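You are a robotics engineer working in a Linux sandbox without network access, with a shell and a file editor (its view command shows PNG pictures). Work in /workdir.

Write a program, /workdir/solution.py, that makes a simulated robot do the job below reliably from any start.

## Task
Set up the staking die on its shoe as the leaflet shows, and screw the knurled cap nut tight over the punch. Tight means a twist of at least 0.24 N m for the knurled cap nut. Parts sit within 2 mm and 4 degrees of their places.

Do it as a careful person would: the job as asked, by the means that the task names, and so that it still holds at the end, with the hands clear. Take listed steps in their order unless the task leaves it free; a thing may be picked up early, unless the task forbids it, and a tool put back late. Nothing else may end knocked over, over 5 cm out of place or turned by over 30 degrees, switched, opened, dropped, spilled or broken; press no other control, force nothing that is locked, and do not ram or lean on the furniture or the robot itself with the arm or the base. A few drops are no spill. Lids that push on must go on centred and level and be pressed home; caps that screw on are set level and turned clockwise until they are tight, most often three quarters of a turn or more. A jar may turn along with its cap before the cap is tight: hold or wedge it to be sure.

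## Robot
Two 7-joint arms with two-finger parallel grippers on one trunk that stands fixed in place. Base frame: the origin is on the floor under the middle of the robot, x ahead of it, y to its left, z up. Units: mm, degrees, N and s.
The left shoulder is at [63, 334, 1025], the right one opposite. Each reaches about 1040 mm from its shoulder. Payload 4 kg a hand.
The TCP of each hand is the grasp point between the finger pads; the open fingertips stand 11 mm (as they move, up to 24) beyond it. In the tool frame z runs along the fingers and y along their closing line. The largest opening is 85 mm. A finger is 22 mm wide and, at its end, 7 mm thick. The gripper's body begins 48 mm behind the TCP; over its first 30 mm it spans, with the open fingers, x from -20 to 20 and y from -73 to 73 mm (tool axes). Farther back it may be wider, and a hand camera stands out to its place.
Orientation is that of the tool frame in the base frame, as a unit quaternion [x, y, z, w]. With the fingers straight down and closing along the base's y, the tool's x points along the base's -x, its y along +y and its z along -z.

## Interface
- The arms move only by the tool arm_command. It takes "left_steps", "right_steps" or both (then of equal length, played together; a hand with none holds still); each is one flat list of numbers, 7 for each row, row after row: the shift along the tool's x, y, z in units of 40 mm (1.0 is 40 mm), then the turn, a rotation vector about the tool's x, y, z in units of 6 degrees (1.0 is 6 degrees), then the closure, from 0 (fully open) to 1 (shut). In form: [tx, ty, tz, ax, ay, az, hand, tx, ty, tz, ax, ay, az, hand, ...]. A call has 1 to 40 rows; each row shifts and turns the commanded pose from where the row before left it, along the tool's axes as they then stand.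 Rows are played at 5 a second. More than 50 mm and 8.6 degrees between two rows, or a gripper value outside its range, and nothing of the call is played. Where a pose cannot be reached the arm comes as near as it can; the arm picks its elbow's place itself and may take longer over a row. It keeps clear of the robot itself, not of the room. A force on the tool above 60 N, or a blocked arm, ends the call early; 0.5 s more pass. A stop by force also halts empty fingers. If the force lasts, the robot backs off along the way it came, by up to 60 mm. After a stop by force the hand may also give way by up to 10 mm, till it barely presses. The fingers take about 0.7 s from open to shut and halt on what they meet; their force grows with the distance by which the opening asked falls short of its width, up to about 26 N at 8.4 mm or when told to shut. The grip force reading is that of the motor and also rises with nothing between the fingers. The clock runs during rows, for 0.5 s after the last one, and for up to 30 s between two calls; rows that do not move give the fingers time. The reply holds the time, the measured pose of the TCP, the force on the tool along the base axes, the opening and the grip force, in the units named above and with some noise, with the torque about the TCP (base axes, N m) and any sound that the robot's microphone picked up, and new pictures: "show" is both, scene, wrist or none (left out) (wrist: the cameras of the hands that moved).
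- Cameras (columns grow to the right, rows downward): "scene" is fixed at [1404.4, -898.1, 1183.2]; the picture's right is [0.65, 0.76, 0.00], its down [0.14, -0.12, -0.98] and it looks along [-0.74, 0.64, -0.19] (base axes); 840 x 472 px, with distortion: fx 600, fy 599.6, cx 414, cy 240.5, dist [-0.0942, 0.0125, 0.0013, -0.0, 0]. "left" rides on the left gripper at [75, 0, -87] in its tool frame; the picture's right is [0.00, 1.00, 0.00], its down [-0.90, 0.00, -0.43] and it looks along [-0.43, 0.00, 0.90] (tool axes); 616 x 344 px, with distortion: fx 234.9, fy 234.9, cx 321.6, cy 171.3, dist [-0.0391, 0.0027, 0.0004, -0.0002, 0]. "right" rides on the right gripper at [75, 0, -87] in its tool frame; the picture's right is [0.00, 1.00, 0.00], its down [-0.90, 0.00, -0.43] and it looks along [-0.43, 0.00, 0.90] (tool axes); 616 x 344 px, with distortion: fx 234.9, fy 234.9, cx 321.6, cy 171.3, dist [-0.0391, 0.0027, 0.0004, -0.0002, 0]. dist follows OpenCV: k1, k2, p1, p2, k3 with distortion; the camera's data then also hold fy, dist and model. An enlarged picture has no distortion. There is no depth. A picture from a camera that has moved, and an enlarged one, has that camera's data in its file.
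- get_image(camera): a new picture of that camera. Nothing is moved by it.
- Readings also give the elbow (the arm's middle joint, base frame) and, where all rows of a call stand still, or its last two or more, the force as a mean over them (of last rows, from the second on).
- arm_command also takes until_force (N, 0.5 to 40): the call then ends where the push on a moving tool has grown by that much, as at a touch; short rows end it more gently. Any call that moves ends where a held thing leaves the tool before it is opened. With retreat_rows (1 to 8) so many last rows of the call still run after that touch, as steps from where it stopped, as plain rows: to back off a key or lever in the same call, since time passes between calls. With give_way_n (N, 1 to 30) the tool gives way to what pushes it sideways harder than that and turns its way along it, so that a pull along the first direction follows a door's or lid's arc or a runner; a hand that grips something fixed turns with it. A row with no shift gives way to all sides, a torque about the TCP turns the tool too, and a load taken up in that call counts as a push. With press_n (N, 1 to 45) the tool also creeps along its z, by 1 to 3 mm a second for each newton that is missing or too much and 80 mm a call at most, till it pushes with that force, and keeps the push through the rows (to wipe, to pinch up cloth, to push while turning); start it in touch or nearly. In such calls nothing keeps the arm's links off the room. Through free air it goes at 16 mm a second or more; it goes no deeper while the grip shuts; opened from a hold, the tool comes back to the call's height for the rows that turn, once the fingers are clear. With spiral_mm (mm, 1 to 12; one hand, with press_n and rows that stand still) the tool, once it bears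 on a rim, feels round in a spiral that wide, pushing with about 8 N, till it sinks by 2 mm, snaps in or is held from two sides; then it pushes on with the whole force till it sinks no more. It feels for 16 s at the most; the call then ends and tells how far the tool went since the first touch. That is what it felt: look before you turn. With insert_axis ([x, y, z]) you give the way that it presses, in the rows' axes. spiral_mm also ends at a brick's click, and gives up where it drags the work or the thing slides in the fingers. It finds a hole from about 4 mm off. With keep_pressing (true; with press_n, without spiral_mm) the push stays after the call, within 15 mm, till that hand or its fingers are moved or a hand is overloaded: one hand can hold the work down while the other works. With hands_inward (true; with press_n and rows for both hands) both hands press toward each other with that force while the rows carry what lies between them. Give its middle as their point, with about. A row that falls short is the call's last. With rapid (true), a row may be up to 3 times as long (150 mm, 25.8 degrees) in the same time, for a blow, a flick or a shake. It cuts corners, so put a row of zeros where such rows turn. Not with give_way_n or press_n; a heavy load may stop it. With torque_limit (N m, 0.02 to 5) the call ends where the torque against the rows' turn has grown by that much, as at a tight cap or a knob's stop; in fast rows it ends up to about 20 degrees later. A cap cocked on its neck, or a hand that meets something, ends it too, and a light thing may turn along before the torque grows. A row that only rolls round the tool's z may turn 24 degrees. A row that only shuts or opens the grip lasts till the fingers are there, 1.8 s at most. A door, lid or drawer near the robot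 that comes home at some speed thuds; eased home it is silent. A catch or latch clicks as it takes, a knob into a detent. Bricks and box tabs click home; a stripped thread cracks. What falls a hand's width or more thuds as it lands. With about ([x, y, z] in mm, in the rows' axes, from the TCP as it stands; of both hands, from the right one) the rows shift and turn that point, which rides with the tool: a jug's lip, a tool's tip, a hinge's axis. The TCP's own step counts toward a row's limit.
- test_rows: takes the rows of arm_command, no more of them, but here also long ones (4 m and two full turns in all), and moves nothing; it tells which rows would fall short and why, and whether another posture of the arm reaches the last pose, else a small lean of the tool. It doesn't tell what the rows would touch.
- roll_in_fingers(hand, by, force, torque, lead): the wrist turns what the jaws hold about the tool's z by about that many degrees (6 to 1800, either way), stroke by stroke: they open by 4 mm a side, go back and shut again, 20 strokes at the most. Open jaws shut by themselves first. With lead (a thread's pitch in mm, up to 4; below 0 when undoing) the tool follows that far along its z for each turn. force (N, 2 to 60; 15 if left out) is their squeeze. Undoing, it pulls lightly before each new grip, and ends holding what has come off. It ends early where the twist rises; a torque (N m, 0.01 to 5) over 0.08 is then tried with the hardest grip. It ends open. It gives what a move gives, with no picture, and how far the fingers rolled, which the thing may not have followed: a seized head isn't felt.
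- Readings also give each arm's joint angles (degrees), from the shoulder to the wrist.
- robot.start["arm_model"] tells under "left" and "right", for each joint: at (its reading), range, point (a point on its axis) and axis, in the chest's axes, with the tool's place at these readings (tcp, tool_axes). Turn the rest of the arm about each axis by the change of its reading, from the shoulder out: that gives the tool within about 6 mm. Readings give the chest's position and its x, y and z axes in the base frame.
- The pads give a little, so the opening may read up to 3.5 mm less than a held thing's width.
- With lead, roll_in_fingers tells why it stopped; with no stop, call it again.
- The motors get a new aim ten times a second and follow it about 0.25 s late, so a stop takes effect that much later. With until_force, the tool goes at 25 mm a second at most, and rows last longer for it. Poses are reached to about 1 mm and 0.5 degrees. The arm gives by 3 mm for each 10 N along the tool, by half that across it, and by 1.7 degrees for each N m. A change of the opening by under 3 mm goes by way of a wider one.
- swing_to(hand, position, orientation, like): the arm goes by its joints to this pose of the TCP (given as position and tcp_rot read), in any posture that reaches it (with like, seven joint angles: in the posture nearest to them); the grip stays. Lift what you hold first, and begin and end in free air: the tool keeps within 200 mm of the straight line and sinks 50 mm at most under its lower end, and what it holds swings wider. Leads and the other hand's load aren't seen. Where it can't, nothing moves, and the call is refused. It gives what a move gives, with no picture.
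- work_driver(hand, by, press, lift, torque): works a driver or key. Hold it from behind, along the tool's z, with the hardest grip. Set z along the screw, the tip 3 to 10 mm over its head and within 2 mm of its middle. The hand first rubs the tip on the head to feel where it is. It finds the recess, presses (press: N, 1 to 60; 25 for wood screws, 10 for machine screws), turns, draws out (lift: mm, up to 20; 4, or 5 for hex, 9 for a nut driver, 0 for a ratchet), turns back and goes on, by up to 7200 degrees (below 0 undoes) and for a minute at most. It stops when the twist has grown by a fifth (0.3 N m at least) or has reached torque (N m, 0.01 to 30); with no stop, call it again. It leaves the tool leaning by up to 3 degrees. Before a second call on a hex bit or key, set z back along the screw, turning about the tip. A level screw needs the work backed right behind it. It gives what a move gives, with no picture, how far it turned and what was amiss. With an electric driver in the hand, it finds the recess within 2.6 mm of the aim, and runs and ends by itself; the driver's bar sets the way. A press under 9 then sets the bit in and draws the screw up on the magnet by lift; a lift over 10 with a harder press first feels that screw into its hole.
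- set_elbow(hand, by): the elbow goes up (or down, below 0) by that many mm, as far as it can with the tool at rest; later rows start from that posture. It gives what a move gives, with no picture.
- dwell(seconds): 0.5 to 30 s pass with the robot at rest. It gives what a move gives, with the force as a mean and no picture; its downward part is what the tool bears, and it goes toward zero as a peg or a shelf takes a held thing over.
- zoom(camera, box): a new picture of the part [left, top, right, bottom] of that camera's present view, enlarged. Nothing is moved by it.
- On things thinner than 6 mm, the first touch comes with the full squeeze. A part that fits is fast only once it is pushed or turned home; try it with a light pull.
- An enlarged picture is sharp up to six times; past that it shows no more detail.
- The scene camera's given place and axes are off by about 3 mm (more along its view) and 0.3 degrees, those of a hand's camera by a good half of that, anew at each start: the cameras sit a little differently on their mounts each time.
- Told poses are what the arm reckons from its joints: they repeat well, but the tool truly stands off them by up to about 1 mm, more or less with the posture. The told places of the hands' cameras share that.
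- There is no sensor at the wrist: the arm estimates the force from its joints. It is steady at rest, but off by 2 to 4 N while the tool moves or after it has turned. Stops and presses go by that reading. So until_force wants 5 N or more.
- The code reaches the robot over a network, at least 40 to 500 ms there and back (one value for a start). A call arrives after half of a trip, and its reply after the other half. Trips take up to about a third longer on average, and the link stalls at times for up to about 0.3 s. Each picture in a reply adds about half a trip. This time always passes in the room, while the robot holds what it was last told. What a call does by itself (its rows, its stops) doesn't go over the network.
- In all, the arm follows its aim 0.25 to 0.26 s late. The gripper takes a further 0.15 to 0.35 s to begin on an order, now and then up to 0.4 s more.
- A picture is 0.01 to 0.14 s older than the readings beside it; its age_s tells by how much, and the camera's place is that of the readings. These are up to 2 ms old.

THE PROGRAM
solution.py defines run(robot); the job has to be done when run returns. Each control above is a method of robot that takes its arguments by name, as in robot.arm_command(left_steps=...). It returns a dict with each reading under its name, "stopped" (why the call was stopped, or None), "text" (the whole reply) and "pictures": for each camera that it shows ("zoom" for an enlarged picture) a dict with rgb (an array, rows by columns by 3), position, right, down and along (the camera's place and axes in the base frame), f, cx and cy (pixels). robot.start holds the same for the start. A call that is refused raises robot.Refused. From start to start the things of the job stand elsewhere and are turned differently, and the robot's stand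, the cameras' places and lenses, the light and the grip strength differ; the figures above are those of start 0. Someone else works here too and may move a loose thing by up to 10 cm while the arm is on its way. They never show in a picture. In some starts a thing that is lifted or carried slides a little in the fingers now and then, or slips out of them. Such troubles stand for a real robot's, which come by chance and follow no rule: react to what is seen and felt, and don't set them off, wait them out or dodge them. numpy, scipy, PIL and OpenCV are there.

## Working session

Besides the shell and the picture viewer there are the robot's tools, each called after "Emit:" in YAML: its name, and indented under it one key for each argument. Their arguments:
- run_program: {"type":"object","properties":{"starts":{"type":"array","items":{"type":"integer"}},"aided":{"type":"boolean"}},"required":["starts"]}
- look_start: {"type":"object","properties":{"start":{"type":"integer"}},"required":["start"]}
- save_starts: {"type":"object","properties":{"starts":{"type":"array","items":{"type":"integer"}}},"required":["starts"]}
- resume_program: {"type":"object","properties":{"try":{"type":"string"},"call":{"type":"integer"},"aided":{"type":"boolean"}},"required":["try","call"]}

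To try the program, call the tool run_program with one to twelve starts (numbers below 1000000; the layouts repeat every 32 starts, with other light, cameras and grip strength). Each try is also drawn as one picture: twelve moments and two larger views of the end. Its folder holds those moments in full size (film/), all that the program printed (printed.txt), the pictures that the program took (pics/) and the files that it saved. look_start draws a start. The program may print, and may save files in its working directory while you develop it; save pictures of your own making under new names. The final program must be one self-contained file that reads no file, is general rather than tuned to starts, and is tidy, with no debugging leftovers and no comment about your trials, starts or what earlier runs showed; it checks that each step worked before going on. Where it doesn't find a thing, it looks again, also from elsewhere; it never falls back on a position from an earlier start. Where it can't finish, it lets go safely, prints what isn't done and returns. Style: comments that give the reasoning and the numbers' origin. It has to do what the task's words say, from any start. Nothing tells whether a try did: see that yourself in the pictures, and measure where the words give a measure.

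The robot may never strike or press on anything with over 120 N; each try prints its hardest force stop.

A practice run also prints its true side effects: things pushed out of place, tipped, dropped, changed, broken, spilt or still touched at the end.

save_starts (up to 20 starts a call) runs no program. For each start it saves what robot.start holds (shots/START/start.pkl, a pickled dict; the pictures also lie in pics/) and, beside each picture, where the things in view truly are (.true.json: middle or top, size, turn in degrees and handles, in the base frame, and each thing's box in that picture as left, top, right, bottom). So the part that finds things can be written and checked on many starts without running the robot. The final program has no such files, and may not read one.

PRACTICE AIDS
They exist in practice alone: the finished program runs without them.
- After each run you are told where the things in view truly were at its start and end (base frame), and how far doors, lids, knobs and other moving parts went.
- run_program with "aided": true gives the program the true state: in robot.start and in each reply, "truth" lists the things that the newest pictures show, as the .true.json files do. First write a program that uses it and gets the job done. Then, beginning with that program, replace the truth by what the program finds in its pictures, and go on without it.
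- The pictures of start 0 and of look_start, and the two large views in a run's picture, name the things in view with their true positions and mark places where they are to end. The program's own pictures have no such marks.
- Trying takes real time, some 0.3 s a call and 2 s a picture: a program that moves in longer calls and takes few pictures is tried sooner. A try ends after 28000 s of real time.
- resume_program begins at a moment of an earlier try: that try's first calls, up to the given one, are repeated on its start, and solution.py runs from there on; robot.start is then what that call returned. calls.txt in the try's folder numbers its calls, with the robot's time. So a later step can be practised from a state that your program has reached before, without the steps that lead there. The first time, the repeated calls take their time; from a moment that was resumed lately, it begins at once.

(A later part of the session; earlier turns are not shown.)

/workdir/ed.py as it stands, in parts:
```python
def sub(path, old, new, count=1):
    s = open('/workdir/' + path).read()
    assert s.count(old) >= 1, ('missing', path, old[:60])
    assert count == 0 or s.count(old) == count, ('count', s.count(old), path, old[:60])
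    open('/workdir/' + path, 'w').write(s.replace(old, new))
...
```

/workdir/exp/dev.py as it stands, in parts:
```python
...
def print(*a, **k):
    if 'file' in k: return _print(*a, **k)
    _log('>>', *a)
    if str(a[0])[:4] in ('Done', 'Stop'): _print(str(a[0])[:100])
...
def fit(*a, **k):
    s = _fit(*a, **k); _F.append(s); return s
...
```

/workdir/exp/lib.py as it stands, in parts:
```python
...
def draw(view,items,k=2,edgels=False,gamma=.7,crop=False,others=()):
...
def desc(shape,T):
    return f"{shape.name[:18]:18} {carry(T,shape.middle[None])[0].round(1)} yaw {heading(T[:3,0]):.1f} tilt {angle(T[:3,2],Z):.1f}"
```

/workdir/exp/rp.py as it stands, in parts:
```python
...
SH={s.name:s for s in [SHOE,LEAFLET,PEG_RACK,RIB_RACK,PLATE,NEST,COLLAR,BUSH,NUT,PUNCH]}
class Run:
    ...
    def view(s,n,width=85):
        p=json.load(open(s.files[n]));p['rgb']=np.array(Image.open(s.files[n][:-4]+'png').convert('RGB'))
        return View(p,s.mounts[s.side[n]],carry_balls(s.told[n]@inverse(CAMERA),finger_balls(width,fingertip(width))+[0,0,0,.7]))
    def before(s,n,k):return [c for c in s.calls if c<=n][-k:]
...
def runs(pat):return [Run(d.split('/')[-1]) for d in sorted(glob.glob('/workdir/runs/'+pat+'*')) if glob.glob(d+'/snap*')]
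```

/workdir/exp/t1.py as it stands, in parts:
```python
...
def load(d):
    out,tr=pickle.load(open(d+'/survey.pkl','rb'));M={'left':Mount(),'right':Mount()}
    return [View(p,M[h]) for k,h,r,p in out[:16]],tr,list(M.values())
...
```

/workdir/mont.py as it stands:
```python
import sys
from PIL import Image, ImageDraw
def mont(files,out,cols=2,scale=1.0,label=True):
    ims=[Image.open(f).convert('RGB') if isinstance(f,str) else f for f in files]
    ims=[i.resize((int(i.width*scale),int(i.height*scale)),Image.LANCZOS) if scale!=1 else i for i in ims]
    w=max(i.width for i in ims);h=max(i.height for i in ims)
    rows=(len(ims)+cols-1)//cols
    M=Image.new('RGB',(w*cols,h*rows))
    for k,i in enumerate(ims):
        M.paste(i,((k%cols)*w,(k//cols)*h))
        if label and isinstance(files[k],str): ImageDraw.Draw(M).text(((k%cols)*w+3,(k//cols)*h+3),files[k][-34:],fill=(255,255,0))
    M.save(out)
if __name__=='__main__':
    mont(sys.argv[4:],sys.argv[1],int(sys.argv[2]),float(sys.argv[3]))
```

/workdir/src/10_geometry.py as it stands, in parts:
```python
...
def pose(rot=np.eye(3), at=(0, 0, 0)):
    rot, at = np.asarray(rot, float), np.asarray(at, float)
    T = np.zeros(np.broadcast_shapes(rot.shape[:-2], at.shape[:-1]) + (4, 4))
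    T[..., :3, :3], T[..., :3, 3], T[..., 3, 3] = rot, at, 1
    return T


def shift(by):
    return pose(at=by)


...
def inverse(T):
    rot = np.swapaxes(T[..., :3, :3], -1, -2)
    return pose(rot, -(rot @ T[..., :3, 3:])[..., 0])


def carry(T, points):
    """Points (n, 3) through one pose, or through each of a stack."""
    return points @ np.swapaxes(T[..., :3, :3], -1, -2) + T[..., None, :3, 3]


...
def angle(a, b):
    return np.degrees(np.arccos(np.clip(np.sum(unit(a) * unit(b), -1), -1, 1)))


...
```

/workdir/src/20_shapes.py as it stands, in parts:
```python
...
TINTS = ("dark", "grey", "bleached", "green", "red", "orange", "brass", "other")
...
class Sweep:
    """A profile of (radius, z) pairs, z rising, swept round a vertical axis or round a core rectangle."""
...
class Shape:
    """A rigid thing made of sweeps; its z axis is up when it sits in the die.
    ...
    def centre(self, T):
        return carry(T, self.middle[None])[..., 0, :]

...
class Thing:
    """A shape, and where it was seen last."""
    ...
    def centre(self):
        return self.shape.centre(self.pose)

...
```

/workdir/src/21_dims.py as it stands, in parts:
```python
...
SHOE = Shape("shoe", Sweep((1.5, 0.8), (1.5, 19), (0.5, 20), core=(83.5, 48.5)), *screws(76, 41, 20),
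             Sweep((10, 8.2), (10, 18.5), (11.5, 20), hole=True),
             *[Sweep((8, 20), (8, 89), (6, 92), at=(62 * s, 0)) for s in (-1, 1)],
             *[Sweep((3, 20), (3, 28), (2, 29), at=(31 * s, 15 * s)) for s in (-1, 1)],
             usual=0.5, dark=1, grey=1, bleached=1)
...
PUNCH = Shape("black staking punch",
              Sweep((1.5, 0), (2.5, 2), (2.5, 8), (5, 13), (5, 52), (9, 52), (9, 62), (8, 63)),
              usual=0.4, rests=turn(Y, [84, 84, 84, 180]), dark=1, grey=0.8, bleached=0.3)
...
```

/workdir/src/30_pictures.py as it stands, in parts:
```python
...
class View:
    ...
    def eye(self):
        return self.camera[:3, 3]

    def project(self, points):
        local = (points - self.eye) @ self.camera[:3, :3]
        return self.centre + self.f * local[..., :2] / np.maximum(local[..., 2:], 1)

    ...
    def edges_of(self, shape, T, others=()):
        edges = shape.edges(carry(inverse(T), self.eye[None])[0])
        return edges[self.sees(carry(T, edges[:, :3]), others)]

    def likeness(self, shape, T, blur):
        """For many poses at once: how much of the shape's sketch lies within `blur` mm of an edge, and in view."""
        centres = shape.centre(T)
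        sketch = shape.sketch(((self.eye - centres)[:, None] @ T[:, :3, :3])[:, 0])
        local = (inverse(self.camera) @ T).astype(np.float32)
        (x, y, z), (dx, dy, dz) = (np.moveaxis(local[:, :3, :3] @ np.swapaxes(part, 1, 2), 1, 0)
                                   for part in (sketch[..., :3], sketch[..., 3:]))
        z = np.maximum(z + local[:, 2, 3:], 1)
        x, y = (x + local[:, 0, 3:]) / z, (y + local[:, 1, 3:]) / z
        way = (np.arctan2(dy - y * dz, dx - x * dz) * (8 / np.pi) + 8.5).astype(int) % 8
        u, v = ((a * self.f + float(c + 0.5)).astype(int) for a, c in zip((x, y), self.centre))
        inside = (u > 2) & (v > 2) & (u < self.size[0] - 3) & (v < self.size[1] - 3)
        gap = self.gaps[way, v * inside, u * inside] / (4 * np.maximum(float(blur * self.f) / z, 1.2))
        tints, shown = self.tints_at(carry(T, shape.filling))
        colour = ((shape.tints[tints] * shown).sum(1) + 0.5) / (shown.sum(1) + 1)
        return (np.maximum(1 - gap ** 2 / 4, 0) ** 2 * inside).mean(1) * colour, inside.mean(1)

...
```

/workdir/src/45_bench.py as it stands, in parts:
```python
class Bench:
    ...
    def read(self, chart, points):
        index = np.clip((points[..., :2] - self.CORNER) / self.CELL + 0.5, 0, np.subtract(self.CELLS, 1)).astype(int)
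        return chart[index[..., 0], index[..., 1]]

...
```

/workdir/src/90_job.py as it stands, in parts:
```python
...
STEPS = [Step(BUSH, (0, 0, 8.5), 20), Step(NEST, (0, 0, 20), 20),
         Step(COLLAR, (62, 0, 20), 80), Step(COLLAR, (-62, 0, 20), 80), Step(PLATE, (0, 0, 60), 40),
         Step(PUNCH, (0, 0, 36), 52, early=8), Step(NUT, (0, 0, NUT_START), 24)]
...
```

```bash
cd /workdir && cat src/90_job* && cat build.sh ed.py lg.sh ms.sh exp/dev.py exp/rp.py
```

```text
# ---------------------------------------------------------------------------
# The job
# ---------------------------------------------------------------------------

# The leaflet's steps. place: in the shoe's frame. rise: from how high the part goes straight down, which is 8 mm
# more than it slides in. early: the pads are wider than the punch's head, so it slides its last mm by itself.
Step = namedtuple("Step", "shape place rise early", defaults=[0])
STEPS = [Step(BUSH, (0, 0, 8.5), 20), Step(NEST, (0, 0, 20), 20),
         Step(COLLAR, (62, 0, 20), 80), Step(COLLAR, (-62, 0, 20), 80), Step(PLATE, (0, 0, 60), 40),
         Step(PUNCH, (0, 0, 36), 52, early=8), Step(NUT, (0, 0, NUT_START), 24)]


def misfit(shape, T, place):
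    """Shift (mm, in base axes) and turn (degrees) by which a pose is off a place."""
    goal = nearest_twin(shape, place, T)
    return shape.centre(T) - shape.centre(goal), np.linalg.norm(turn_vector(goal, T))


def nearest_twin(shape, place, T):
    """The pose that fits like `place` and is turned the least from T."""
    places = twins(shape, place)
    best = places[np.einsum("nij,ij->n", places[:, :3, :3], T[:3, :3]).argmax()]
    return pose((pointing(best[:3, 2], T[:3, 2]) @ T)[:3, :3], best[:3, 3]) if shape.round else best


class Job:
    def __init__(self, robot):
        # Until the bench has been seen, the hands keep above the height of the shoulders.
        self.bench = Bench(robot.start["chest position"][2] - 15)
        self.arms = [Arm(robot, side, self.bench) for side in ("left", "right")]
        self.arms[0].other, self.arms[1].other = self.arms[::-1]
        self.eyes = Eyes(self.arms, self.bench)
        self.settled = []

    def install(self, step):
        """Move a part till the pictures show it in its place."""
        shape, place = step.shape, self.eyes.shoe.pose @ shift(step.place)
        for _ in range(14):
            try:
                part = self.eyes.locate(shape, place, self.settled)
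                off, tilt = misfit(shape, part.pose, place)
                sunk = np.clip(off[2], NUT_HOME - NUT_START, 0) * Z * (shape is NUT)
                if np.linalg.norm(off - sunk) < 2.2 and tilt < (6 if shape.round else 2):
                    self.settled.append(part)
                    part.pose = shift(sunk) @ place
                    return
                move, station = self.plan(part, Site(self.arms, part, shift(step.early * Z) @ place, step.rise))
                self.pick(part, move)
                if station:
                    self.put(move.arm, station.pose, LIFT)
                else:
                    self.put(move.arm, place, step.rise + step.early, step.early)
            except Mishap as mishap:
                print(f"{shape.name}: {mishap}; looking again")
                self.free_hands()
        raise Stuck(f"the {shape.name} would not go into its place")

    def plan(self, part, goal):
        """A grasp, and the station on the bench at which to change grasps if none serves all the way to the goal."""
        start = Site(self.arms, part, part.pose)
        move = best_move(start, goal)
        best, plan = move.cost, (move, None)
        for tried, lie in enumerate(self.stations(part)):
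            if best < 6 + tried / 2:
                break
            station = Site(self.arms, part, lie)
            move = best_move(start, station, best)
            if move.arm:
                # A part that lies upside down takes a further stop; the more upright this one, the better.
                further = 15 - 5 * lie[2, 2]
                cost = move.cost + min(best_move(station, goal, further).cost, further) + 1
                if cost < best:
                    best, plan = cost, (move, station)
        if np.isinf(best):
            raise Mishap("the fingers find no room to take it")
        return plan

    def stations(self, part):
        """Poses in which to lay a part down on bare bench, with room round it and within easy reach."""
        bench, shape = self.bench, part.shape
        points = as_balls(bench.cells, bench.level)
        free = bench.bare & ~bench.strange
        for thing in bench.others(part):
            free[free] = thing.room(as_balls(points[free] + 8 * Z)) > 4
        room = ndimage.distance_transform_edt(free.reshape(bench.CELLS)).ravel() * bench.CELL
        far = np.min([np.linalg.norm(bench.cells - arm.kinematics.shoulder[:2], axis=1) for arm in self.arms], 0)
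        worth = np.minimum(room, 45 + shape.size.max() / 3) + np.minimum(bench.inland.ravel(), 120) / 6
        worth -= np.maximum(far - 560, 0) / 6
        worth[room < shape.size.max() / 2 + 5] = -np.inf
        for _ in range(3):
            spot = points[worth.argmax()]
            if np.isinf(worth.max()):
                return
            for rest in sorted(np.unique(shape.rests, axis=0), key=lambda rest: -rest[2, 2]):
                if rest[2, 2] > -0.5 and abs(rest[2, 1]) < 0.5:
                    for yaw in np.arange(0, 360 if rest[2, 2] < 0.5 else 1 if shape.round else 180, 45):
                        T = turn(Z, 3 * yaw) @ rest
                        yield shift(spot - [*shape.centre(T)[:2], shape.lowest(T)]) @ T
            worth[np.linalg.norm(points - spot, axis=1) < 120] = -np.inf

    def opening(self, part, tool, width):
        """The widest opening round a part that keeps the fingers clear."""
        for gap in (8, 6, 4.5):
            fingers = carry_balls(between(backed_off(tool), tool, 12), finger_balls(width + 2 * gap, fingertip(width)))
            least = carry_balls(tool, finger_balls(width + 2 * LEAST_GAP, fingertip(width)))
            if self.bench.room(fingers, [part]).min() > min(self.bench.room(least, [part]) - 0.3, 4):
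                return width + 2 * gap
        return width + 2 * LEAST_GAP

    def pick(self, part, move):
        arm, shape, width = move.arm, part.shape, move.width
        before = backed_off(move.tool)
        arm.other.park()
        arm.travel(before, move.posture)
        arm.grip(self.opening(part, move.tool, width))
        # It may have been moved meanwhile.
        view = arm.picture(carry(part.pose, shape.corners), 8)
        sighting = fit(shape, part.pose, [view], self.bench.others(part), leeway=(0.3, 0.3, 0.3, 3, 3, 0.2))
        moved = shape.centre(sighting.pose) - part.centre
        if sighting.share < 0.45 * shape.usual or np.linalg.norm(moved) > 4:
            raise Mishap("it is not where it was")
        tool, part.pose = shift(moved) @ move.tool, shift(moved) @ part.pose
        opened = arm.width
        if arm.creep(tool) < 2.5:
            arm.grip(0)
        if not -4 < arm.width - width < 2.5:  # the pads give by up to 3.5 mm
            arm.grip(opened)
            arm.line(before)
            self.bench.missed.append(tool)
            raise Mishap("the fingers did not get hold of it")
        arm.take(part, width)
        lifts = shift(np.outer(np.arange(LIFT, 100, 10), Z))  # further if it is still on a pillar or in a hole
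        free = self.bench.room(carry_balls(lifts @ part.pose, shape.balls), [part]) > 7
        arm.line(lifts[free.argmax()] @ tool, 8)

    def put(self, arm, target, rise, early=0):
        """Lower the held part on to a target pose, as far as the hand has room, and let go."""
        part, shape = arm.load, arm.load.shape
        grip = Grips(inverse(arm.held)[None], [arm.span], [0])
        for short in early + np.array([0, 2, 5]):
            site = Site([arm], part, shift(short * Z) @ target, rise - short, grip)
            site.work_out(np.array([0]))
            costs = site.costs[0, 0] + np.abs(site.postures[0, 0] - arm.joints).max(1) / 250
            if np.isfinite(costs.min()):
                break
        else:
            raise Mishap("it can't be put there as it is held")
        arm.travel(shift(site.rise * Z) @ site.tools[0, costs.argmin()], site.postures[0, 0, costs.argmin()])
        for tried in range(5):
            above, end = self.line_up(arm, target, rise, early)
            aside = shift(0.8 * np.sqrt(tried) * slanted(137.5 * tried, 90))  # each new try a little to another side
            arm.line(aside @ above, 10)
            arm.creep(aside @ end)
            if (arm.pose - above)[2, 3] + rise < early + 4:
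                self.let_go(arm)
                return
            arm.line(aside @ above, 10)
        raise Mishap("it does not slide into its place")

    def line_up(self, arm, target, rise, early):
        """Bring the held part over the target as the hand's camera sees both; gives the tool's way down."""
        part, shape = arm.load, arm.load.shape
        for _ in range(4):
            self.eyes.check_load(arm)
            tool = nearest_twin(shape, target, part.pose) @ inverse(arm.held)
            if np.linalg.norm(shape.centre(target) - self.eyes.shoe.centre) < 80:
                tool = self.eyes.drift([arm.picture(carry(self.eyes.shoe.pose, SHOE.corners), 0)]) @ tool
            above, ends = shift(rise * Z) @ tool, shift(np.outer(np.arange(-1.5, early + 4), Z)) @ tool
            hand = np.vstack([hand_balls(arm.span), hand_balls(arm.span, LEAST_GAP)])
            ends = ends[self.bench.room(carry_balls(ends, hand), [part]) > -1]
            if not len(ends) or not arm.can_reach(above):
                raise Mishap("it has slid too far in the fingers")
            if np.abs(carry(above @ arm.held, shape.corners) - carry(part.pose, shape.corners)).max() < 4:
                break
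            arm.line(above, 10)
        return above, ends[0]

    def let_go(self, arm):
        part, arm.load = arm.load, None
        arm.grip(self.opening(part, arm.pose, arm.span))
        arm.line(backed_off(arm.pose), 15)

    def free_hands(self):
        """Open a hand that lost its part; lay down a held one, in a proper lie if it can be, else as it is held."""
        for arm in self.arms:
            lies = list(self.stations(arm.load)) if arm.load else []
            for lie in lies[::len(lies) // 3 + 1]:
                way = arm.load.shape.centre(lie) - arm.load.centre
                lies.append(shift([*way[:2], self.bench.level - arm.load.shape.lowest(arm.load.pose)]) @ arm.load.pose)
            for lie in lies:
                with suppress(Mishap):
                    if arm.load:
                        self.put(arm, lie, LIFT)
            with suppress(Mishap):
                if arm.load:  # as a last resort, on whatever is under it
                    arm.creep(shift((self.bench.level - arm.pose[2, 3]) * Z) @ arm.pose)
                    self.let_go(arm)
            with suppress(Mishap):
                if arm.closure == 1 and not arm.load:
                    arm.grip(arm.width + 2 * LEAST_GAP)

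    def tighten(self, step):
        """Screw the nut down till it is both tight and home; gives the twist."""
        for _ in range(4):
            twist = 0.0
            try:
                twist = Wrench(self.arms, self.eyes.shoe, self.settled[-1]).screw_on()
            except Mishap as mishap:
                print(f"{NUT.name}: {mishap}; looking again")
                self.free_hands()
            self.settled.pop()
            self.install(step)
            if (inverse(self.eyes.shoe.pose) @ self.settled[-1].pose)[2, 3] > NUT_HOME + 2:
                with suppress(Mishap):  # it jammed or did not take: let it find the thread's start anew
                    Wrench(self.arms, self.eyes.shoe, self.settled[-1]).screw_off()
            elif twist >= TIGHT:
                return twist
        raise Stuck("the cap nut would not tighten")


def run(robot):
    job = Job(robot)
    try:
        job.eyes.survey([step.shape for step in STEPS])
        for step in STEPS:
            job.install(step)
        twist = job.tighten(STEPS[-1])
        print(f"Done: the die is set up, and the cap nut is home and stands a twist of {twist:.2f} N m.")
    except (Stuck, Mishap) as trouble:
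        missing = [step.shape.name for step in STEPS[len(job.settled):]]
        print(f"Stopped, as {trouble}. Not done: {', '.join(missing + ['tightening the cap nut'])}.")
        job.free_hands()
    for arm in job.arms:
        with suppress(Mishap):
            arm.park()
#!/bin/sh
cd /workdir; cat src/*.py > solution.py; for f in "$@"; do cat exp/$f.py >> solution.py; done; python3 -c "
import time;t=time.time();exec(open('solution.py').read());print('ok %.1f'%(time.time()-t))"; date
def sub(path, old, new, count=1):
    s = open('/workdir/' + path).read()
    assert s.count(old) >= 1, ('missing', path, old[:60])
    assert count == 0 or s.count(old) == count, ('count', s.count(old), path, old[:60])
    open('/workdir/' + path, 'w').write(s.replace(old, new))
def cut(path, start, end, new=''):
    s = open('/workdir/' + path).read()
    a = s.index(start); b = s.index(end, a) if end else len(s)
    open('/workdir/' + path, 'w').write(s[:a] + new + s[b:])
#!/bin/sh
# lg.sh run pattern nlines : compact log from first match
grep -m1 -A${3:-20} -- "$2" /workdir/runs/$1/log.txt | sed -E 's/^ *[0-9]+\/ *[0-9]+\/ *[0-9]+ //; s/black staking |orange |brass anvil |red stop |knurled cap //; s/\.0\b//g; s/  +/ /g; s/; looking again//; s/\[ /[/g' | grep -v "stop stopped in row" | cut -c1-${4:-170}
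#!/bin/sh
# mishap summary of a batch
for d in /workdir/runs/$1_*; do echo "${d##*start}: $(grep -E '>>|says|inspect.*False|STATION|twist [0-9.]* [lr]' $d/log.txt | grep -v Done | sed -E 's/^ *[0-9]+\/ *[0-9]+\/ *[0-9]+ c([0-9]+) /\1 /; s/black staking |orange |brass anvil |red stop |knurled cap //; s/punch plate/plate/; s/nest plate/nest/; s/>> //; s/; looking again//; s/plan .*STATION.*/ST/; s/inspect (.*) False.*/no \1/; s/it slipped out.*/slip/; s/it is not where.*/moved/; s/the fingers find no room.*/noroom/; s/the fingers did not.*/nohold/' | cut -c1-60| uniq -c -f1 | sed -E 's/^ +1 //; s/^ +([0-9]+) /\1x /' | tr '\n' ';')"; done


# ---- development hooks
import time as _t, pickle as _pk, traceback as _tb
from PIL import Image as _Im
np.set_printoptions(precision=1, suppress=True, linewidth=200)
_S = dict(n=0, t=0, truth={}, t0=_t.time())
def _log(*a): print('%4.0f/%4.0f/%3.0f' % (_S['t'], _t.time() - _S['t0'], _t.process_time()), 'c%d' % _S['n'], *a, flush=True, file=_LOG)
_LOG = open('log.txt', 'w') if __name__ != '__main__' or 1 else None
_print = print
def print(*a, **k):
    if 'file' in k: return _print(*a, **k)
    _log('>>', *a)
    if str(a[0])[:4] in ('Done', 'Stop'): _print(str(a[0])[:100])
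def _d(sh, T): return 'none' if T is None else f"{sh.centre(T).round(1)} y{heading(T[:3,0] if abs(T[2,2])>.7 else T[:3,2]):.0f} t{angle(T[:3,2],Z):.1f}"
class _Rob:
    def __init__(s, r): s.r = r; s.start = r.start; s.Refused = r.Refused
    def __getattr__(s, n):
        def f(**k):
            _S['n'] += 1
            try: r = getattr(s.r, n)(**k)
            except s.r.Refused as e:
                _S['n'] -= 1; _log('REFUSED', n, str(e)[:30], [a.joints for a in _S['job'].arms if a.side == k.get('hand')], np.array(k.get('like', 0)), np.array(k.get('position', 0))); raise
            _S['t'] = r.get('time_s', _S['t'])
            if r.get('truth'): _S['truth'] = r['truth']
            h = k.get('hand') or ('left' if 'left_steps' in k else 'right')
            if r.get('stopped'): _log('  stop', r['stopped'][:40], r[h + '_position'], r[h + '_force'])
            x = [l for l in r['text'].split('\n') if n != 'zoom' and not any(w in l for w in ['time_s', '_position', 'tcp_rot', '_force:', '_moment', 'grip_width', 'joint angles', '_elbow', 'chest', 'joints allow', 'stopped', 'mean'])]
            if x: _log('  says', x)
            return r
        return f
def _draw(tag, sh, T, views, others=()):
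    ims = []
    for v in views:
        im = np.ascontiguousarray((255 * (v.rgb / 255.) ** .7).astype('uint8'))
        if T is not None:
            for u, w in v.project(carry(T, v.edges_of(sh, T, others)[::2, :3])).round().astype(int): cv2.circle(im, (int(u), int(w)), 1, (255, 0, 255), -1)
        ims.append(cv2.resize(im, (616, 346)))
    _Im.fromarray(np.hstack(ims)).save('d%03d_%s.jpg' % (_S['n'], tag), quality=85)
def _tru(sh): return [(t['centre'], t['tilt']) for t in _S['truth'] if t['name'] == sh.name]
def _wrap(cls, name, after=None, before=None):
    f = getattr(cls, name)
    def g(*a, **k):
        if before: before(*a, **k)
        r = f(*a, **k)
        if after: after(r, *a, **k)
        return r
    setattr(cls, name, g)
_V, _F, _REC = [], [], []
def _keep(v, *a):
    _V.append(v); del _V[:-4]; v.no = _S['n']
_wrap(Arm, 'zoom', _keep)
_fit = fit
def fit(*a, **k):
    s = _fit(*a, **k); _F.append(s); return s
def _sh(): 
    r = ' '.join('%.2f/%.0f' % (s.share, s.merit) for s in sorted(_F, key=lambda s: -s.merit)[:2]); _F.clear(); return r
def _rec(kind, e, part, views, **more):
    _REC.append(dict(kind=kind, n=_S['n'], shape=part.shape.name, pose=part.pose, before=_S.get('before'), level=e.bench.level, truth=_tru(part.shape), others=[(t.shape.name, t.pose) for t in e.bench.others(part)],
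                     views=[dict(png=cv2.imencode('.png', v.rgb)[1], f=v.f, centre=v.centre, camera=v.camera, covers=v.covers) for v in views], **more))
def _insp(r, e, part, *a):
    _log('inspect', part.shape.name, r, _d(part.shape, part.pose), _sh(), _tru(part.shape)); _draw('insp', part.shape, part.pose, _V[-4::2], e.bench.others(part)); _rec('inspect', e, part, _V[-4::2], found=r)
def _pre(e, part, *a): _F.clear(); _S['before'] = part.pose
_wrap(Eyes, 'inspect', _insp, _pre)
_wrap(Eyes, 'add', lambda r, e, sh, *a, **k: _log('add', sh.name, _d(sh, r and r.pose), _sh()), lambda *a, **k: _F.clear())
_wrap(Eyes, 'calibrate', lambda r, e, *a: _log('calibrated', e.shoe.pose[:3, 3], heading(e.shoe.pose[:3, 0]).round(2), _sh(), [(a.mount.error[:3, 3], 10 * turn_vector(np.eye(4), a.mount.error)) for a in e.arms]))
def _cl0(e, arm, *a): _F.clear(); _S['held'] = arm.held; _S['before'] = arm.pose @ arm.held
def _cl(r, e, arm, *a):
    p = arm.load; A, B = _S['held'], arm.held
    _log('load', 'shift', p.shape.centre(B) - p.shape.centre(A), 'turn', A[:3, :3] @ turn_vector(A, B), _d(p.shape, p.pose), _sh(), _tru(p.shape)); _draw('load', p.shape, p.pose, _V[-1:]); _rec('load', e, p, _V[-1:], tool=arm.pose, span=arm.span)
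_wrap(Eyes, 'check_load', _cl, _cl0)
_wrap(Job, 'plan', lambda r, j, part, *a: _log('plan', r[0].arm.side, 'cost %.1f w%.0f lean %.0f th %.0f' % (r[0].cost, r[0].width, angle(r[0].tool[:3, 2], -Z), angle(r[0].tool[:3, 2], -part.pose[:3, 2])), 'STATION ' + _d(part.shape, r[1].pose) if r[1] else ''))
_wrap(Arm, 'take', lambda r, a, part, *x: _log('took', a.width, a.squeeze, 'last look', _sh()))
_wrap(Arm, 'creep', lambda r, a, *x, **k: _log('creep short %.1f' % r, a.force))
_wrap(Eyes, 'drift', lambda r, e, *a: _log('drift', SHOE.centre(r @ e.shoe.pose) - e.shoe.centre, turn_vector(np.eye(4), r), '%.2f/%.0f' % _F.pop()[1:]))
def _ny(w):
    w.arm.robot.zoom(camera=w.arm.side, box=[200, 150, 420, 344]); return [t['yaw'] for t in _S['truth'] if 'nut' in t['name']]
_wrap(Wrench, 'screw_on', lambda r, w: _log('twist %.2f' % r, w.arm.side, [(a - b + 180) % 360 - 180 for a, b in zip(_S['ny'], _ny(w))]), lambda w: _S.update(ny=_ny(w)))
_wrap(Wrench, 'moments', lambda r, w, n: _log('moments', (100 * np.reshape(r, (-1, 3)).mean(1)).round().astype(int), w.arm.squeeze))
_SH = {s.name: s for s in [SHOE, LEAFLET, PEG_RACK, RIB_RACK, PLATE, NEST, COLLAR, BUSH, NUT, PUNCH]}
def _job(r, j, *a): _S['job'] = j
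_wrap(Job, '__init__', _job)
def _snap(*a):
    import gzip
    j = _S['job']; b = {k: v for k, v in j.bench.__dict__.items() if k != 'cells'}
    b['inland'] = b['inland'].astype('float16'); b['clutter'] = [(h, d.astype('float16')) for h, d in b['clutter']]
    T = j.bench.things; b['things'] = [(t.shape.name, t.pose) for t in T]; b['lost_at'] = {s.name: p for s, p in b['lost_at'].items()}
    with gzip.open('snap%03d.gz' % _S['n'], 'wb', 1) as f: _pk.dump((b, T.index(j.eyes.shoe), [T.index(t) for t in j.settled], [(a.mount.error, a.closure, a.joints) for a in j.arms]), f)
_wrap(Eyes, 'locate', None, _snap); _wrap(Job, 'tighten', None, _snap); _wrap(Job, 'plan', None, _snap)
def _restore(j, path):
    import gzip
    b, shoe, settled, arms = _pk.load(gzip.open(path))
    T = b['things'] = [Thing(_SH[n], p) for n, p in b['things']]; b['lost_at'] = {_SH[n]: p for n, p in b['lost_at'].items()}
    j.bench.__dict__.update(b); j.eyes.shoe = T[shoe]; j.settled = [T[i] for i in settled]
    j.bench.inland = j.bench.inland.astype(float); j.bench.clutter = [(h, d.astype(float)) for h, d in j.bench.clutter]
    for a, (m, c, q) in zip(j.arms, arms): a.mount.error, a.closure = m, c
    return [q for m, c, q in arms]
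_ROWS = []
_play = Arm.play
def _pl(a, poses, **k):
    q, T = a.joints, a.pose
    try: return _play(a, poses, **k)
    finally: _ROWS.append((_S['n'], a.side, q, T, np.array(poses), a.joints, a.pose))
Arm.play = _pl
def _resume(path):
    def survey(e, *a): _restore(_S['job'], path)
    Eyes.survey = survey; inst = Job.install
    Job.install = lambda j, step: None if len(j.settled) > [s is step for s in STEPS].index(True) else inst(j, step)
_run = run
def run(robot):
    try: _run(_Rob(robot))
    except Exception as e:
        _log(_tb.format_exc()); _print('CRASH', repr(e))
    finally:
        _log('end'); _pk.dump(_REC, open('rec.pkl', 'wb')); _pk.dump(({k: v for k, v in robot.start.items() if k != 'pictures'}, _ROWS), open('rows.pkl', 'wb'))
exec(open('/workdir/exp/mock.py').read())
import gzip,re
SH={s.name:s for s in [SHOE,LEAFLET,PEG_RACK,RIB_RACK,PLATE,NEST,COLLAR,BUSH,NUT,PUNCH]}
class Run:
    def __init__(s,name):
        s.d=d='/workdir/runs/'+name;s.name=name
        calls=[int(l.split()[0]) for l in open(d+'/calls.txt') if l.split()[-1]=='zoom']
        s.files=dict(zip(calls,sorted(glob.glob(d+'/pics/*_zoom.json'),key=lambda f:int(f.split('/')[-1].split('_')[0]))))
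        s.start,s.rows=pickle.load(open(d+'/rows.pkl','rb'));s.mounts={h:Mount() for h in('left','right')}
        s.snaps={int(f.split('snap')[1][:-3]):f for f in glob.glob(d+'/snap*')}
        b,shoe,_,arms=pickle.load(gzip.open(s.snaps[min(s.snaps)]));s.shoe=b['things'][shoe][1];s.err=[a[0] for a in arms]
        for m,e in zip(s.mounts.values(),s.err):m.error=e
        s.rec=pickle.load(open(d+'/rec.pkl','rb'));s.side={};s.calls=calls
        s.told={n:told_pose(json.load(open(f))) for n,f in s.files.items()}
        for n in calls[:16]:s.side[n]='left' if s.told[n][1,3]>0 else 'right'
        for i,n in enumerate(calls[16:22]):s.side[n]='left' if i<3 else 'right'
        for r in s.rec:
            for v in r['views']:
                for n,T in s.told.items():
                    for h,e in zip(s.mounts,s.err):
                        if abs(n-r['n'])<14 and np.abs(T@e-v['camera'])[:3,3].max()<.35 and n not in s.side:s.side[n]=h
            del r['views']
        x,y=s.shoe[:2,3];yaw=round(heading(s.shoe[:3,0])/45)*45
        s.true=shift([579.6,-7,740] if yaw%90 else [round((x-15)/50)*50+15,round((y-5)/50)*50+5,740])@turn(Z,yaw)
    def view(s,n,width=85):
        p=json.load(open(s.files[n]));p['rgb']=np.array(Image.open(s.files[n][:-4]+'png').convert('RGB'))
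        return View(p,s.mounts[s.side[n]],carry_balls(s.told[n]@inverse(CAMERA),finger_balls(width,fingertip(width))+[0,0,0,.7]))
    def before(s,n,k):return [c for c in s.calls if c<=n][-k:]
    def job(s,n):
        r=Mock.__new__(Mock);r.start=dict(s.start);r.st=dict(s.start);r.st['stopped']=None;r.K={h:Kinematics(s.start,h) for h in s.mounts};r.log=[];r.t=0
        j=Job(r);b,shoe,settled,arms=pickle.load(gzip.open(s.snaps[n]))
        T=b['things']=[Thing(SH[n],p) for n,p in b['things']];b['lost_at']={SH[n]:p for n,p in b['lost_at'].items()}
        j.bench.__dict__.update(b);j.eyes.shoe=T[shoe];j.settled=[T[i] for i in settled]
        j.bench.inland=j.bench.inland.astype(float);j.bench.clutter=[(h,d.astype(float)) for h,d in j.bench.clutter]
        for a,(m,c,q) in zip(j.arms,arms):a.mount.error=m;a.note(r.set(a.side,q))
        return j
def runs(pat):return [Run(d.split('/')[-1]) for d in sorted(glob.glob('/workdir/runs/'+pat+'*')) if glob.glob(d+'/snap*')]
```

```bash
cd /workdir && nproc && free -g | head -2 && cat exp/mock.py exp/lib.py exp/st.py && ls runs | tail -15 && df -h /workdir | tail -1
```

```text
2
               total        used        free      shared  buff/cache   available
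Mem:               3           0           3           0           0           3
exec(open('/workdir/exp/lib.py').read())
class Mock:
    class Refused(Exception):pass
    def __init__(s,i):
        s.start=pickle.load(open(f'/workdir/shots/{i}/start.pkl','rb'));s.st=dict(s.start);s.st['stopped']=None
        s.K={h:Kinematics(s.start,h) for h in('left','right')};s.log=[];s.t=0
    def set(s,h,q):
        T=s.K[h].forward(q[None])[0][0];s.st[h+'_joint angles']=q;s.st[h+'_position']=T[:3,3];s.st[h+'_tcp_rot']=Rotation.from_matrix(T[:3,:3]).as_quat();return dict(s.st)
    def swing_to(s,hand,position,orientation,like):
        s.log.append(hand[0]+'S');s.t+=2+np.abs(np.array(like)-s.st[hand+'_joint angles']).max()/17;return s.set(hand,np.array(like))
    def arm_command(s,**k):
        h='left' if 'left_steps' in k else 'right';q=np.array(s.st[h+'_joint angles']);T=s.K[h].forward(q[None])[0][0];s.log.append(h[0]+'r');s.t+=.5
        for r in np.reshape(k[h+'_steps'],(-1,7)):
            T=T@shift(r[:3]*40)@turn(r[3:6]*6);q=s.K[h].follow(q[None],T[None])[0];assert q[0]<900;s.t+=.2
        return s.set(h,q)
import glob,pickle,sys,time,json
sys.path.insert(0,'/workdir')
for f in sorted(glob.glob('/workdir/src/*.py')): exec(compile(open(f).read(),f,'exec'))
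from PIL import Image
from mont import mont
np.set_printoptions(precision=2,suppress=True,linewidth=200)
def campose(p):
    return pose(Rotation.from_matrix(np.column_stack([p['right'],p['down'],p['along']])).as_matrix(),p['position'])
def draw(view,items,k=2,edgels=False,gamma=.7,crop=False,others=()):
    im=cv2.resize((255*(view.rgb/255.)**gamma).astype('uint8'),None,fx=k,fy=k,interpolation=cv2.INTER_CUBIC)
    if edgels:
        for e in view.edgels:
            u,v=((e+.5)*k-.5).round().astype(int);im[min(v,im.shape[0]-1),min(u,im.shape[1]-1)]=(0,255,255)
    al=[]
    for shape,T in items:
        e=view.edges_of(shape,T,others);px=(view.project(carry(T,e[:,:3]))+.5)*k-.5;al.append(px)
        for u,v in px.round().astype(int): cv2.circle(im,(u,v),0 if k<2 else 1,(255,0,255),-1)
    im=Image.fromarray(im)
    if crop and len(np.vstack(al)):
        al=np.vstack(al);im=im.crop((*np.maximum(al.min(0)-20,0),*np.minimum(al.max(0)+20,im.size)))
        s=crop/max(im.size);im=im.resize((int(im.width*s),int(im.height*s)),Image.LANCZOS)
    return im
def desc(shape,T):
    return f"{shape.name[:18]:18} {carry(T,shape.middle[None])[0].round(1)} yaw {heading(T[:3,0]):.1f} tilt {angle(T[:3,2],Z):.1f}"
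import re,glob,sys,collections,numpy as np
D=collections.defaultdict(list);E=collections.defaultdict(list);L=collections.defaultdict(list)
for pat in sys.argv[1:]:
 for f in sorted(glob.glob('/workdir/runs/%s*/log.txt'%pat)):
  name=None
  for l in open(f):
    m=re.search(r'c(\d+) inspect (.*?) (True|False) \[(.*?)\] y\S+ t(\S+) ([\d.]+)/(-?\d+).*?(\[\(.*|\[\])$',l)
    if m:
        name=m[2];p=np.array(m[4].split(),float);tr=eval(m[8])
        e=min([np.linalg.norm(p-t[0]) for t in tr],default=-1);D[name].append((e,float(m[6]),int(m[7]),m[3],f.split('start')[1][:-8],m[1]))
    m=re.search(r'load shift \[(.*?)\] turn \[.*?\] \[(.*?)\] y\S+ t(\S+) ([\d.]+)/(-?\d+).*?(\[\(.*|\[\])$',l)
    if m and eval(m[6]):
        p=np.array(m[2].split(),float);e=min([p-t[0] for t in eval(m[6])],key=np.linalg.norm);E[name].append([*e,float(m[4]),*map(float,m[1].split())])
    m=re.search(r'last look ([\d.]+)',l)
    if m:L[name].append(float(m[1]))
np.set_printoptions(precision=2,suppress=True)
for n,v in D.items():
    g=np.array([x[:3] for x in v if 0<=x[0]<5]);print(n,len(g),'err',np.quantile(g[:,0],[.5,1]),'share',np.quantile(g[:,1],[0,.05,.5]),'merit',np.quantile(g[:,2],[0,.05,.5]).round())
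    print('   bad',sorted([x[1:] for x in v if x[0]>=5],reverse=True)[:4])
    e=np.array(E[n]);print('   load err mean',e[:,:3].mean(0),'sd',e[:,:3].std(0),'share',np.quantile(e[:,3],[0,.5]),'shift',np.median(e[:,4:],0),'last',np.quantile(L[n],[0,.5]))
031_start389
031_start391
031_start399
032_start387
032_start390
032_start391
032_start395
032_start396
032_start397
032_start398
032_start402
032_start403
032_start404
032_start406
032_start407
/dev/vda        252G  3.8G   78G   5% /
```

```bash
cd /workdir && cat > exp/t8.py <<'E'
exec(open('/workdir/exp/rp.py').read())
def joined(parts):
    sw=[Sweep(*zip(s.r,s.z+p[2]),at=s.at+p[:2],core=s.core,hole=s.hole) for sh,p in parts for s in sh.sweeps]
    return Shape('die',*SHOE.sweeps,*sw,usual=.5,**{t:1 for t in TINTS})
DIES=[joined([(s.shape,np.array(s.place,float)) for s in STEPS[:k]]) for k in range(8)]
out=[]
for R in runs('032')[int(sys.argv[1])::2]:
  for r in R.rec:
    if r['kind']!='inspect' or not r['found'] or not r['truth']:continue
    sh=SH[r['shape']];tc=min((np.array(t[0]) for t in r['truth']),key=lambda c:np.linalg.norm(c-sh.centre(r['pose'])))
    tl=carry(inverse(R.true),tc[None])[0]
    k=[i for i,s in enumerate(STEPS) if s.shape is sh and np.linalg.norm((tl-s.place-sh.middle)*[1,1,.3])<3]
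    if not k:continue
    k=k[0];ns=R.before(r['n'],4)
    if any(n not in R.side for n in ns):continue
    V=[R.view(n) for n in ns];close,wide=V[::2],V[1::2]
    oth=[Thing(SH[n],p) for n,p in r['others']]
    raw=fit(sh,r['pose'],close,oth,2.0,0.8);part=Thing(sh,raw.pose)
    def err(D,T=raw.pose):return sh.centre(inverse(D@R.shoe)@T)-tl
    o1=[t for t in oth if t.shape is not SHOE]+[part];o2=[t for t in oth if np.abs(carry(inverse(R.shoe),t.centre[None])[0,:2]/[70,10]).max()>1]+[part]
    res=[err(np.eye(4))]
    for S,o,w,sl,lw,sk in((SHOE,o1,3,.3,3,.05),(SHOE,o1,1.5,.3,1.5,.05),(DIES[k],o2,3,.3,3,.05),(DIES[k],o2,1.5,.6,2,.05),(DIES[k],o2,2,.6,2,.4)):
        s=fit(S,R.shoe,wide,o,w,sl,leeway=(.2,.2,.5,lw,lw,lw),size_known=sk);res.append(err(s.pose@inverse(R.shoe)))
    out.append((R.name,r['n'],k,np.array(res),angle(raw.pose[:3,2],Z)))
pickle.dump(out,open('/tmp/t8_%s.pkl'%sys.argv[1],'wb'))
E
export OMP_NUM_THREADS=1; time (python3 exp/t8.py 0 & python3 exp/t8.py 1; wait)
cat > exp/t8s.py <<'E'
import pickle,numpy as np
np.set_printoptions(precision=2,suppress=True,linewidth=200)
o=pickle.load(open('/tmp/t8_0.pkl','rb'))+pickle.load(open('/tmp/t8_1.pkl','rb'))
for k in range(7):
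    e=np.linalg.norm([x[3] for x in o if x[2]==k],axis=2);print(k,len(e),'med',np.median(e,0),'max',e.max(0),'tilt',np.sort([min(x[4],180-x[4]) for x in o if x[2]==k])[-3:])
E
python3 exp/t8s.py
```

```text
0 11 med [0.77 0.84 0.83 0.84 0.83 0.81] max [2.16 1.12 1.12 1.12 1.15 1.07] tilt [0.36 0.43 0.47]
1 11 med [0.73 0.39 0.38 0.39 0.39 0.35] max [2.03 0.72 0.72 0.76 0.75 0.77] tilt [0.23 0.25 0.27]
2 11 med [0.85 0.61 0.61 0.63 0.64 0.53] max [2.41 0.86 0.86 0.86 0.99 0.77] tilt [0.13 0.2  0.46]
3 11 med [0.63 0.46 0.44 0.41 0.46 0.38] max [1.63 0.94 0.94 0.91 0.9  0.94] tilt [0.16 0.18 0.2 ]
4 11 med [0.83 0.67 0.66 0.64 0.61 0.57] max [1.42 3.88 3.77 3.87 3.81 3.64] tilt [0.47 0.53 0.94]
5 13 med [1.12 1.28 1.27 0.93 0.91 0.94] max [7.66 7.96 7.95 7.84 7.94 7.52] tilt [ 8.89 11.26 11.67]
6 23 med [0.98 1.55 1.52 0.78 0.76 0.88] max [1.96 5.57 5.28 1.43 1.47 1.33] tilt [0.78 0.82 0.95]
real	1m46.978s
user	3m12.807s
sys	0m0.998s
```

```bash
cd /workdir && python3 - <<'E'
from ed import *
sub('src/30_pictures.py','''    def likeness(self, shape, T, blur):''','''    def explained(self, thing):
        """Which edgels lie on the edges of a thing."""
        reach = (1 + thing.shape.step / 2) * self.f / np.linalg.norm(thing.centre - self.eye)
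        pixels = self.project(carry(thing.pose, self.edges_of(thing.shape, thing.pose)[:, :3]))
        return cKDTree(pixels).query(self.edgels, distance_upper_bound=reach)[0] < reach

    def likeness(self, shape, T, blur):''')
sub('exp/t8.py',"raw=fit(sh,r['pose'],close,oth,2.0,0.8);part=Thing(sh,raw.pose)","""raw=fit(sh,R.shoe@shift(STEPS[k].place) if k==5 else r['pose'],close,oth,1.4,0.8);part=Thing(sh,raw.pose)
    if k==5:print(R.name,r['n'],desc(sh,raw.pose),'%.2f %.0f'%raw[1:],'|',desc(sh,r['pose'])[18:],'%.2f %.0f'%fit(sh,r['pose'],close,oth,1.4,0.8)[1:])
    for v in wide:v.strengths*=~v.explained(part)""")
sub('exp/t8.py',"if not k:continue","if not k or k[0]<4:continue")
sub('exp/t8s.py',"range(7)","range(4,7)")
E
export OMP_NUM_THREADS=1; time (python3 exp/t8.py 0 & python3 exp/t8.py 1; wait); python3 exp/t8s.py
```

```text
032_start387 239 black staking punc [563.7 156.6 807.1] yaw 179.9 tilt 0.0 0.71 198 |  [563.4 156.1 807.2] yaw 60.6 tilt 0.0 0.71 197
032_start391 237 black staking punc [564.9  55.7 807.4] yaw -172.2 tilt 0.2 0.60 161 |  [564.9  55.6 808.4] yaw -94.6 tilt 0.3 0.60 161
032_start396 220 black staking punc [566.  104.1 807. ] yaw -3.2 tilt 0.2 0.67 185 |  [565.7 104.  807.6] yaw 43.5 tilt 0.1 0.67 185
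032_start403 249 black staking punc [514.  105.1 806.7] yaw 0.7 tilt 0.0 0.72 201 |  [513.8 104.9 807.1] yaw -108.5 tilt 0.0 0.72 202
032_start406 216 black staking punc [558.4 108.  811.9] yaw -0.7 tilt 11.6 0.44 106 |  [559.4 109.8 811.5] yaw -100.2 tilt 11.5 0.46 113
032_start406 277 black staking punc [557.8 106.7 811.1] yaw -2.4 tilt 10.7 0.46 114 |  [557.3 104.2 809. ] yaw -126.2 tilt 11.5 0.47 117
032_start406 574 black staking punc [567.4 105.6 810.5] yaw -0.5 tilt 9.1 0.47 115 |  [562.8 106.2 808.2] yaw 68.9 tilt 0.3 0.59 159
032_start390 219 black staking punc [564.   55.1 807. ] yaw -4.7 tilt 0.1 0.64 176 |  [564.6  54.1 808.2] yaw -68.7 tilt 0.4 0.64 174
032_start395 269 black staking punc [578.7  -8.  806.9] yaw 138.7 tilt 0.2 0.66 183 |  [578.1  -8.9 807. ] yaw 17.1 tilt 0.2 0.65 179
032_start402 236 black staking punc [564.2  55.  807.3] yaw -173.4 tilt 0.0 0.60 160 |  [564.   55.1 807.6] yaw 109.8 tilt 0.1 0.60 160
032_start404 277 black staking punc [565.5  55.5 806.9] yaw 1.0 tilt 0.1 0.62 165 |  [565.5  55.5 807.8] yaw -58.4 tilt 0.1 0.62 166
032_start407 216 black staking punc [514.6  55.2 807.1] yaw 173.7 tilt 0.2 0.60 163 |  [514.8  54.4 808.9] yaw 64.8 tilt 0.4 0.60 163
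032_start407 246 black staking punc [515.4  54.9 807. ] yaw 179.1 tilt 0.4 0.53 136 |  [515.2  54.3 806.8] yaw -106.2 tilt 0.4 0.53 136
4 11 med [0.83 0.56 0.7  0.51 0.7  0.59] max [1.42 0.96 0.94 0.83 0.83 0.86] tilt [0.47 0.53 0.94]
5 13 med [0.91 1.04 1.03 0.82 0.8  0.8 ] max [7.61 7.82 7.81 7.65 7.74 7.36] tilt [ 9.11 10.72 11.64]
6 23 med [0.98 1.53 1.5  0.78 0.77 0.9 ] max [1.95 5.57 5.28 1.43 1.47 1.38] tilt [0.77 0.9  0.95]
real	0m54.026s
user	1m40.041s
sys	0m0.662s
```

```bash
cd /workdir && cat > exp/t9.py <<'E'
exec(open('/workdir/exp/rp.py').read())
R=Run('032_start406');print(R.shoe[:3,3],R.true[:3,3]);ims=[];cnt=0
for r in R.rec:
    if r['kind']!='inspect' or r['shape']!=PUNCH.name or not r['truth']:continue
    sh=PUNCH;ns=R.before(r['n'],4);tc=np.array(r['truth'][0][0])
    if any(n not in R.side for n in ns) or np.linalg.norm(tc-sh.centre(r['before']))>15:continue
    close=[R.view(n) for n in ns[::2]];oth=[Thing(SH[n],p) for n,p in r['others']]
    seated=tc[2]>800;T=R.shoe@shift(STEPS[5].place) if seated else r['before'];row=[]
    if not seated:
        cnt+=1
        if cnt>7:continue
    for pre,sl in((0,.3),(0,1),(1,1)):
        T0=fit(sh,T,close,oth,3,sl,leeway=(.3,.3,5,5,5,5)).pose if pre else T
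        s=fit(sh,T0,close,oth,1.4,sl);row.append('%s t%.0f %.2f/%.0f'%((sh.centre(s.pose)-tc).round(1),angle(s.pose[:3,2],Z),*s[1:]))
    print(r['n'],r['found'],r['truth'][0][1],*row,sep=' | ')
    if not r['found'] and len(ims)<4:ims+=[draw(v,[(sh,s.pose)],crop=420,others=oth) for v in close]
for i,im in enumerate(ims):im.save('v/a%d.png'%i)
E
export OMP_NUM_THREADS=1; python3 exp/t9.py; python3 mont.py v/m.png 4 1 v/a[0-3].png
```

```text
[563.26 105.78 739.66] [565. 105. 740.]
216 | True | 0 | [-6.   3.4  4.1] t11 0.42/100 | [-7.   2.   5.4] t11 0.45/112 | [-7.2  1.4  5.4] t11 0.45/112
253 | True | 84 | [-1.1  0.7  0.4] t84 0.46/188 | [-1.1  0.7  0.2] t84 0.46/188 | [-1.1  0.7  0.2] t84 0.46/188
277 | True | 0 | [-5.5  0.5  3.2] t9 0.43/102 | [-6.2  1.2  4.7] t11 0.47/117 | [-6.2  0.3  4.6] t10 0.47/117
331 | False | 84 | [-2.9 -2.   0.1] t84 0.32/105 | [-2.4 -1.4  0.4] t84 0.42/163 | [-2.4 -1.4  0.4] t84 0.42/162
365 | False | 84 | [-2.5 -2.1 -0.3] t84 0.32/102 | [-2.1 -1.8 -0.4] t84 0.38/137 | [-2.1 -1.8 -0.4] t84 0.38/141
385 | False | 84 | [-2.5 -1.5  0.1] t84 0.41/157 | [-2.4 -1.6 -0.4] t84 0.43/167 | [-2.4 -1.6 -0.4] t84 0.43/167
441 | False | 84 | [-2.7 -1.3  0.4] t85 0.38/138 | [-2.6 -1.4  0.2] t85 0.38/138 | [-2.6 -1.4  0.1] t85 0.38/143
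475 | False | 84 | [-1.8 -1.3  0.3] t85 0.24/57 | [-2.1 -1.8  0. ] t84 0.39/144 | [-2.1 -1.8  0. ] t84 0.38/142
487 | False | 84 | [-2.3 -2.1 -0.3] t84 0.36/127 | [-2.1 -2.  -0.3] t84 0.37/134 | [-2.1 -2.  -0.3] t84 0.37/134
574 | True | 0 | [ 1.  -0.3  1.4] t6 0.43/102 | [ 2.3 -0.6  4.2] t9 0.46/111 | [-2.9 -1.   1.7] t1 0.57/148
```

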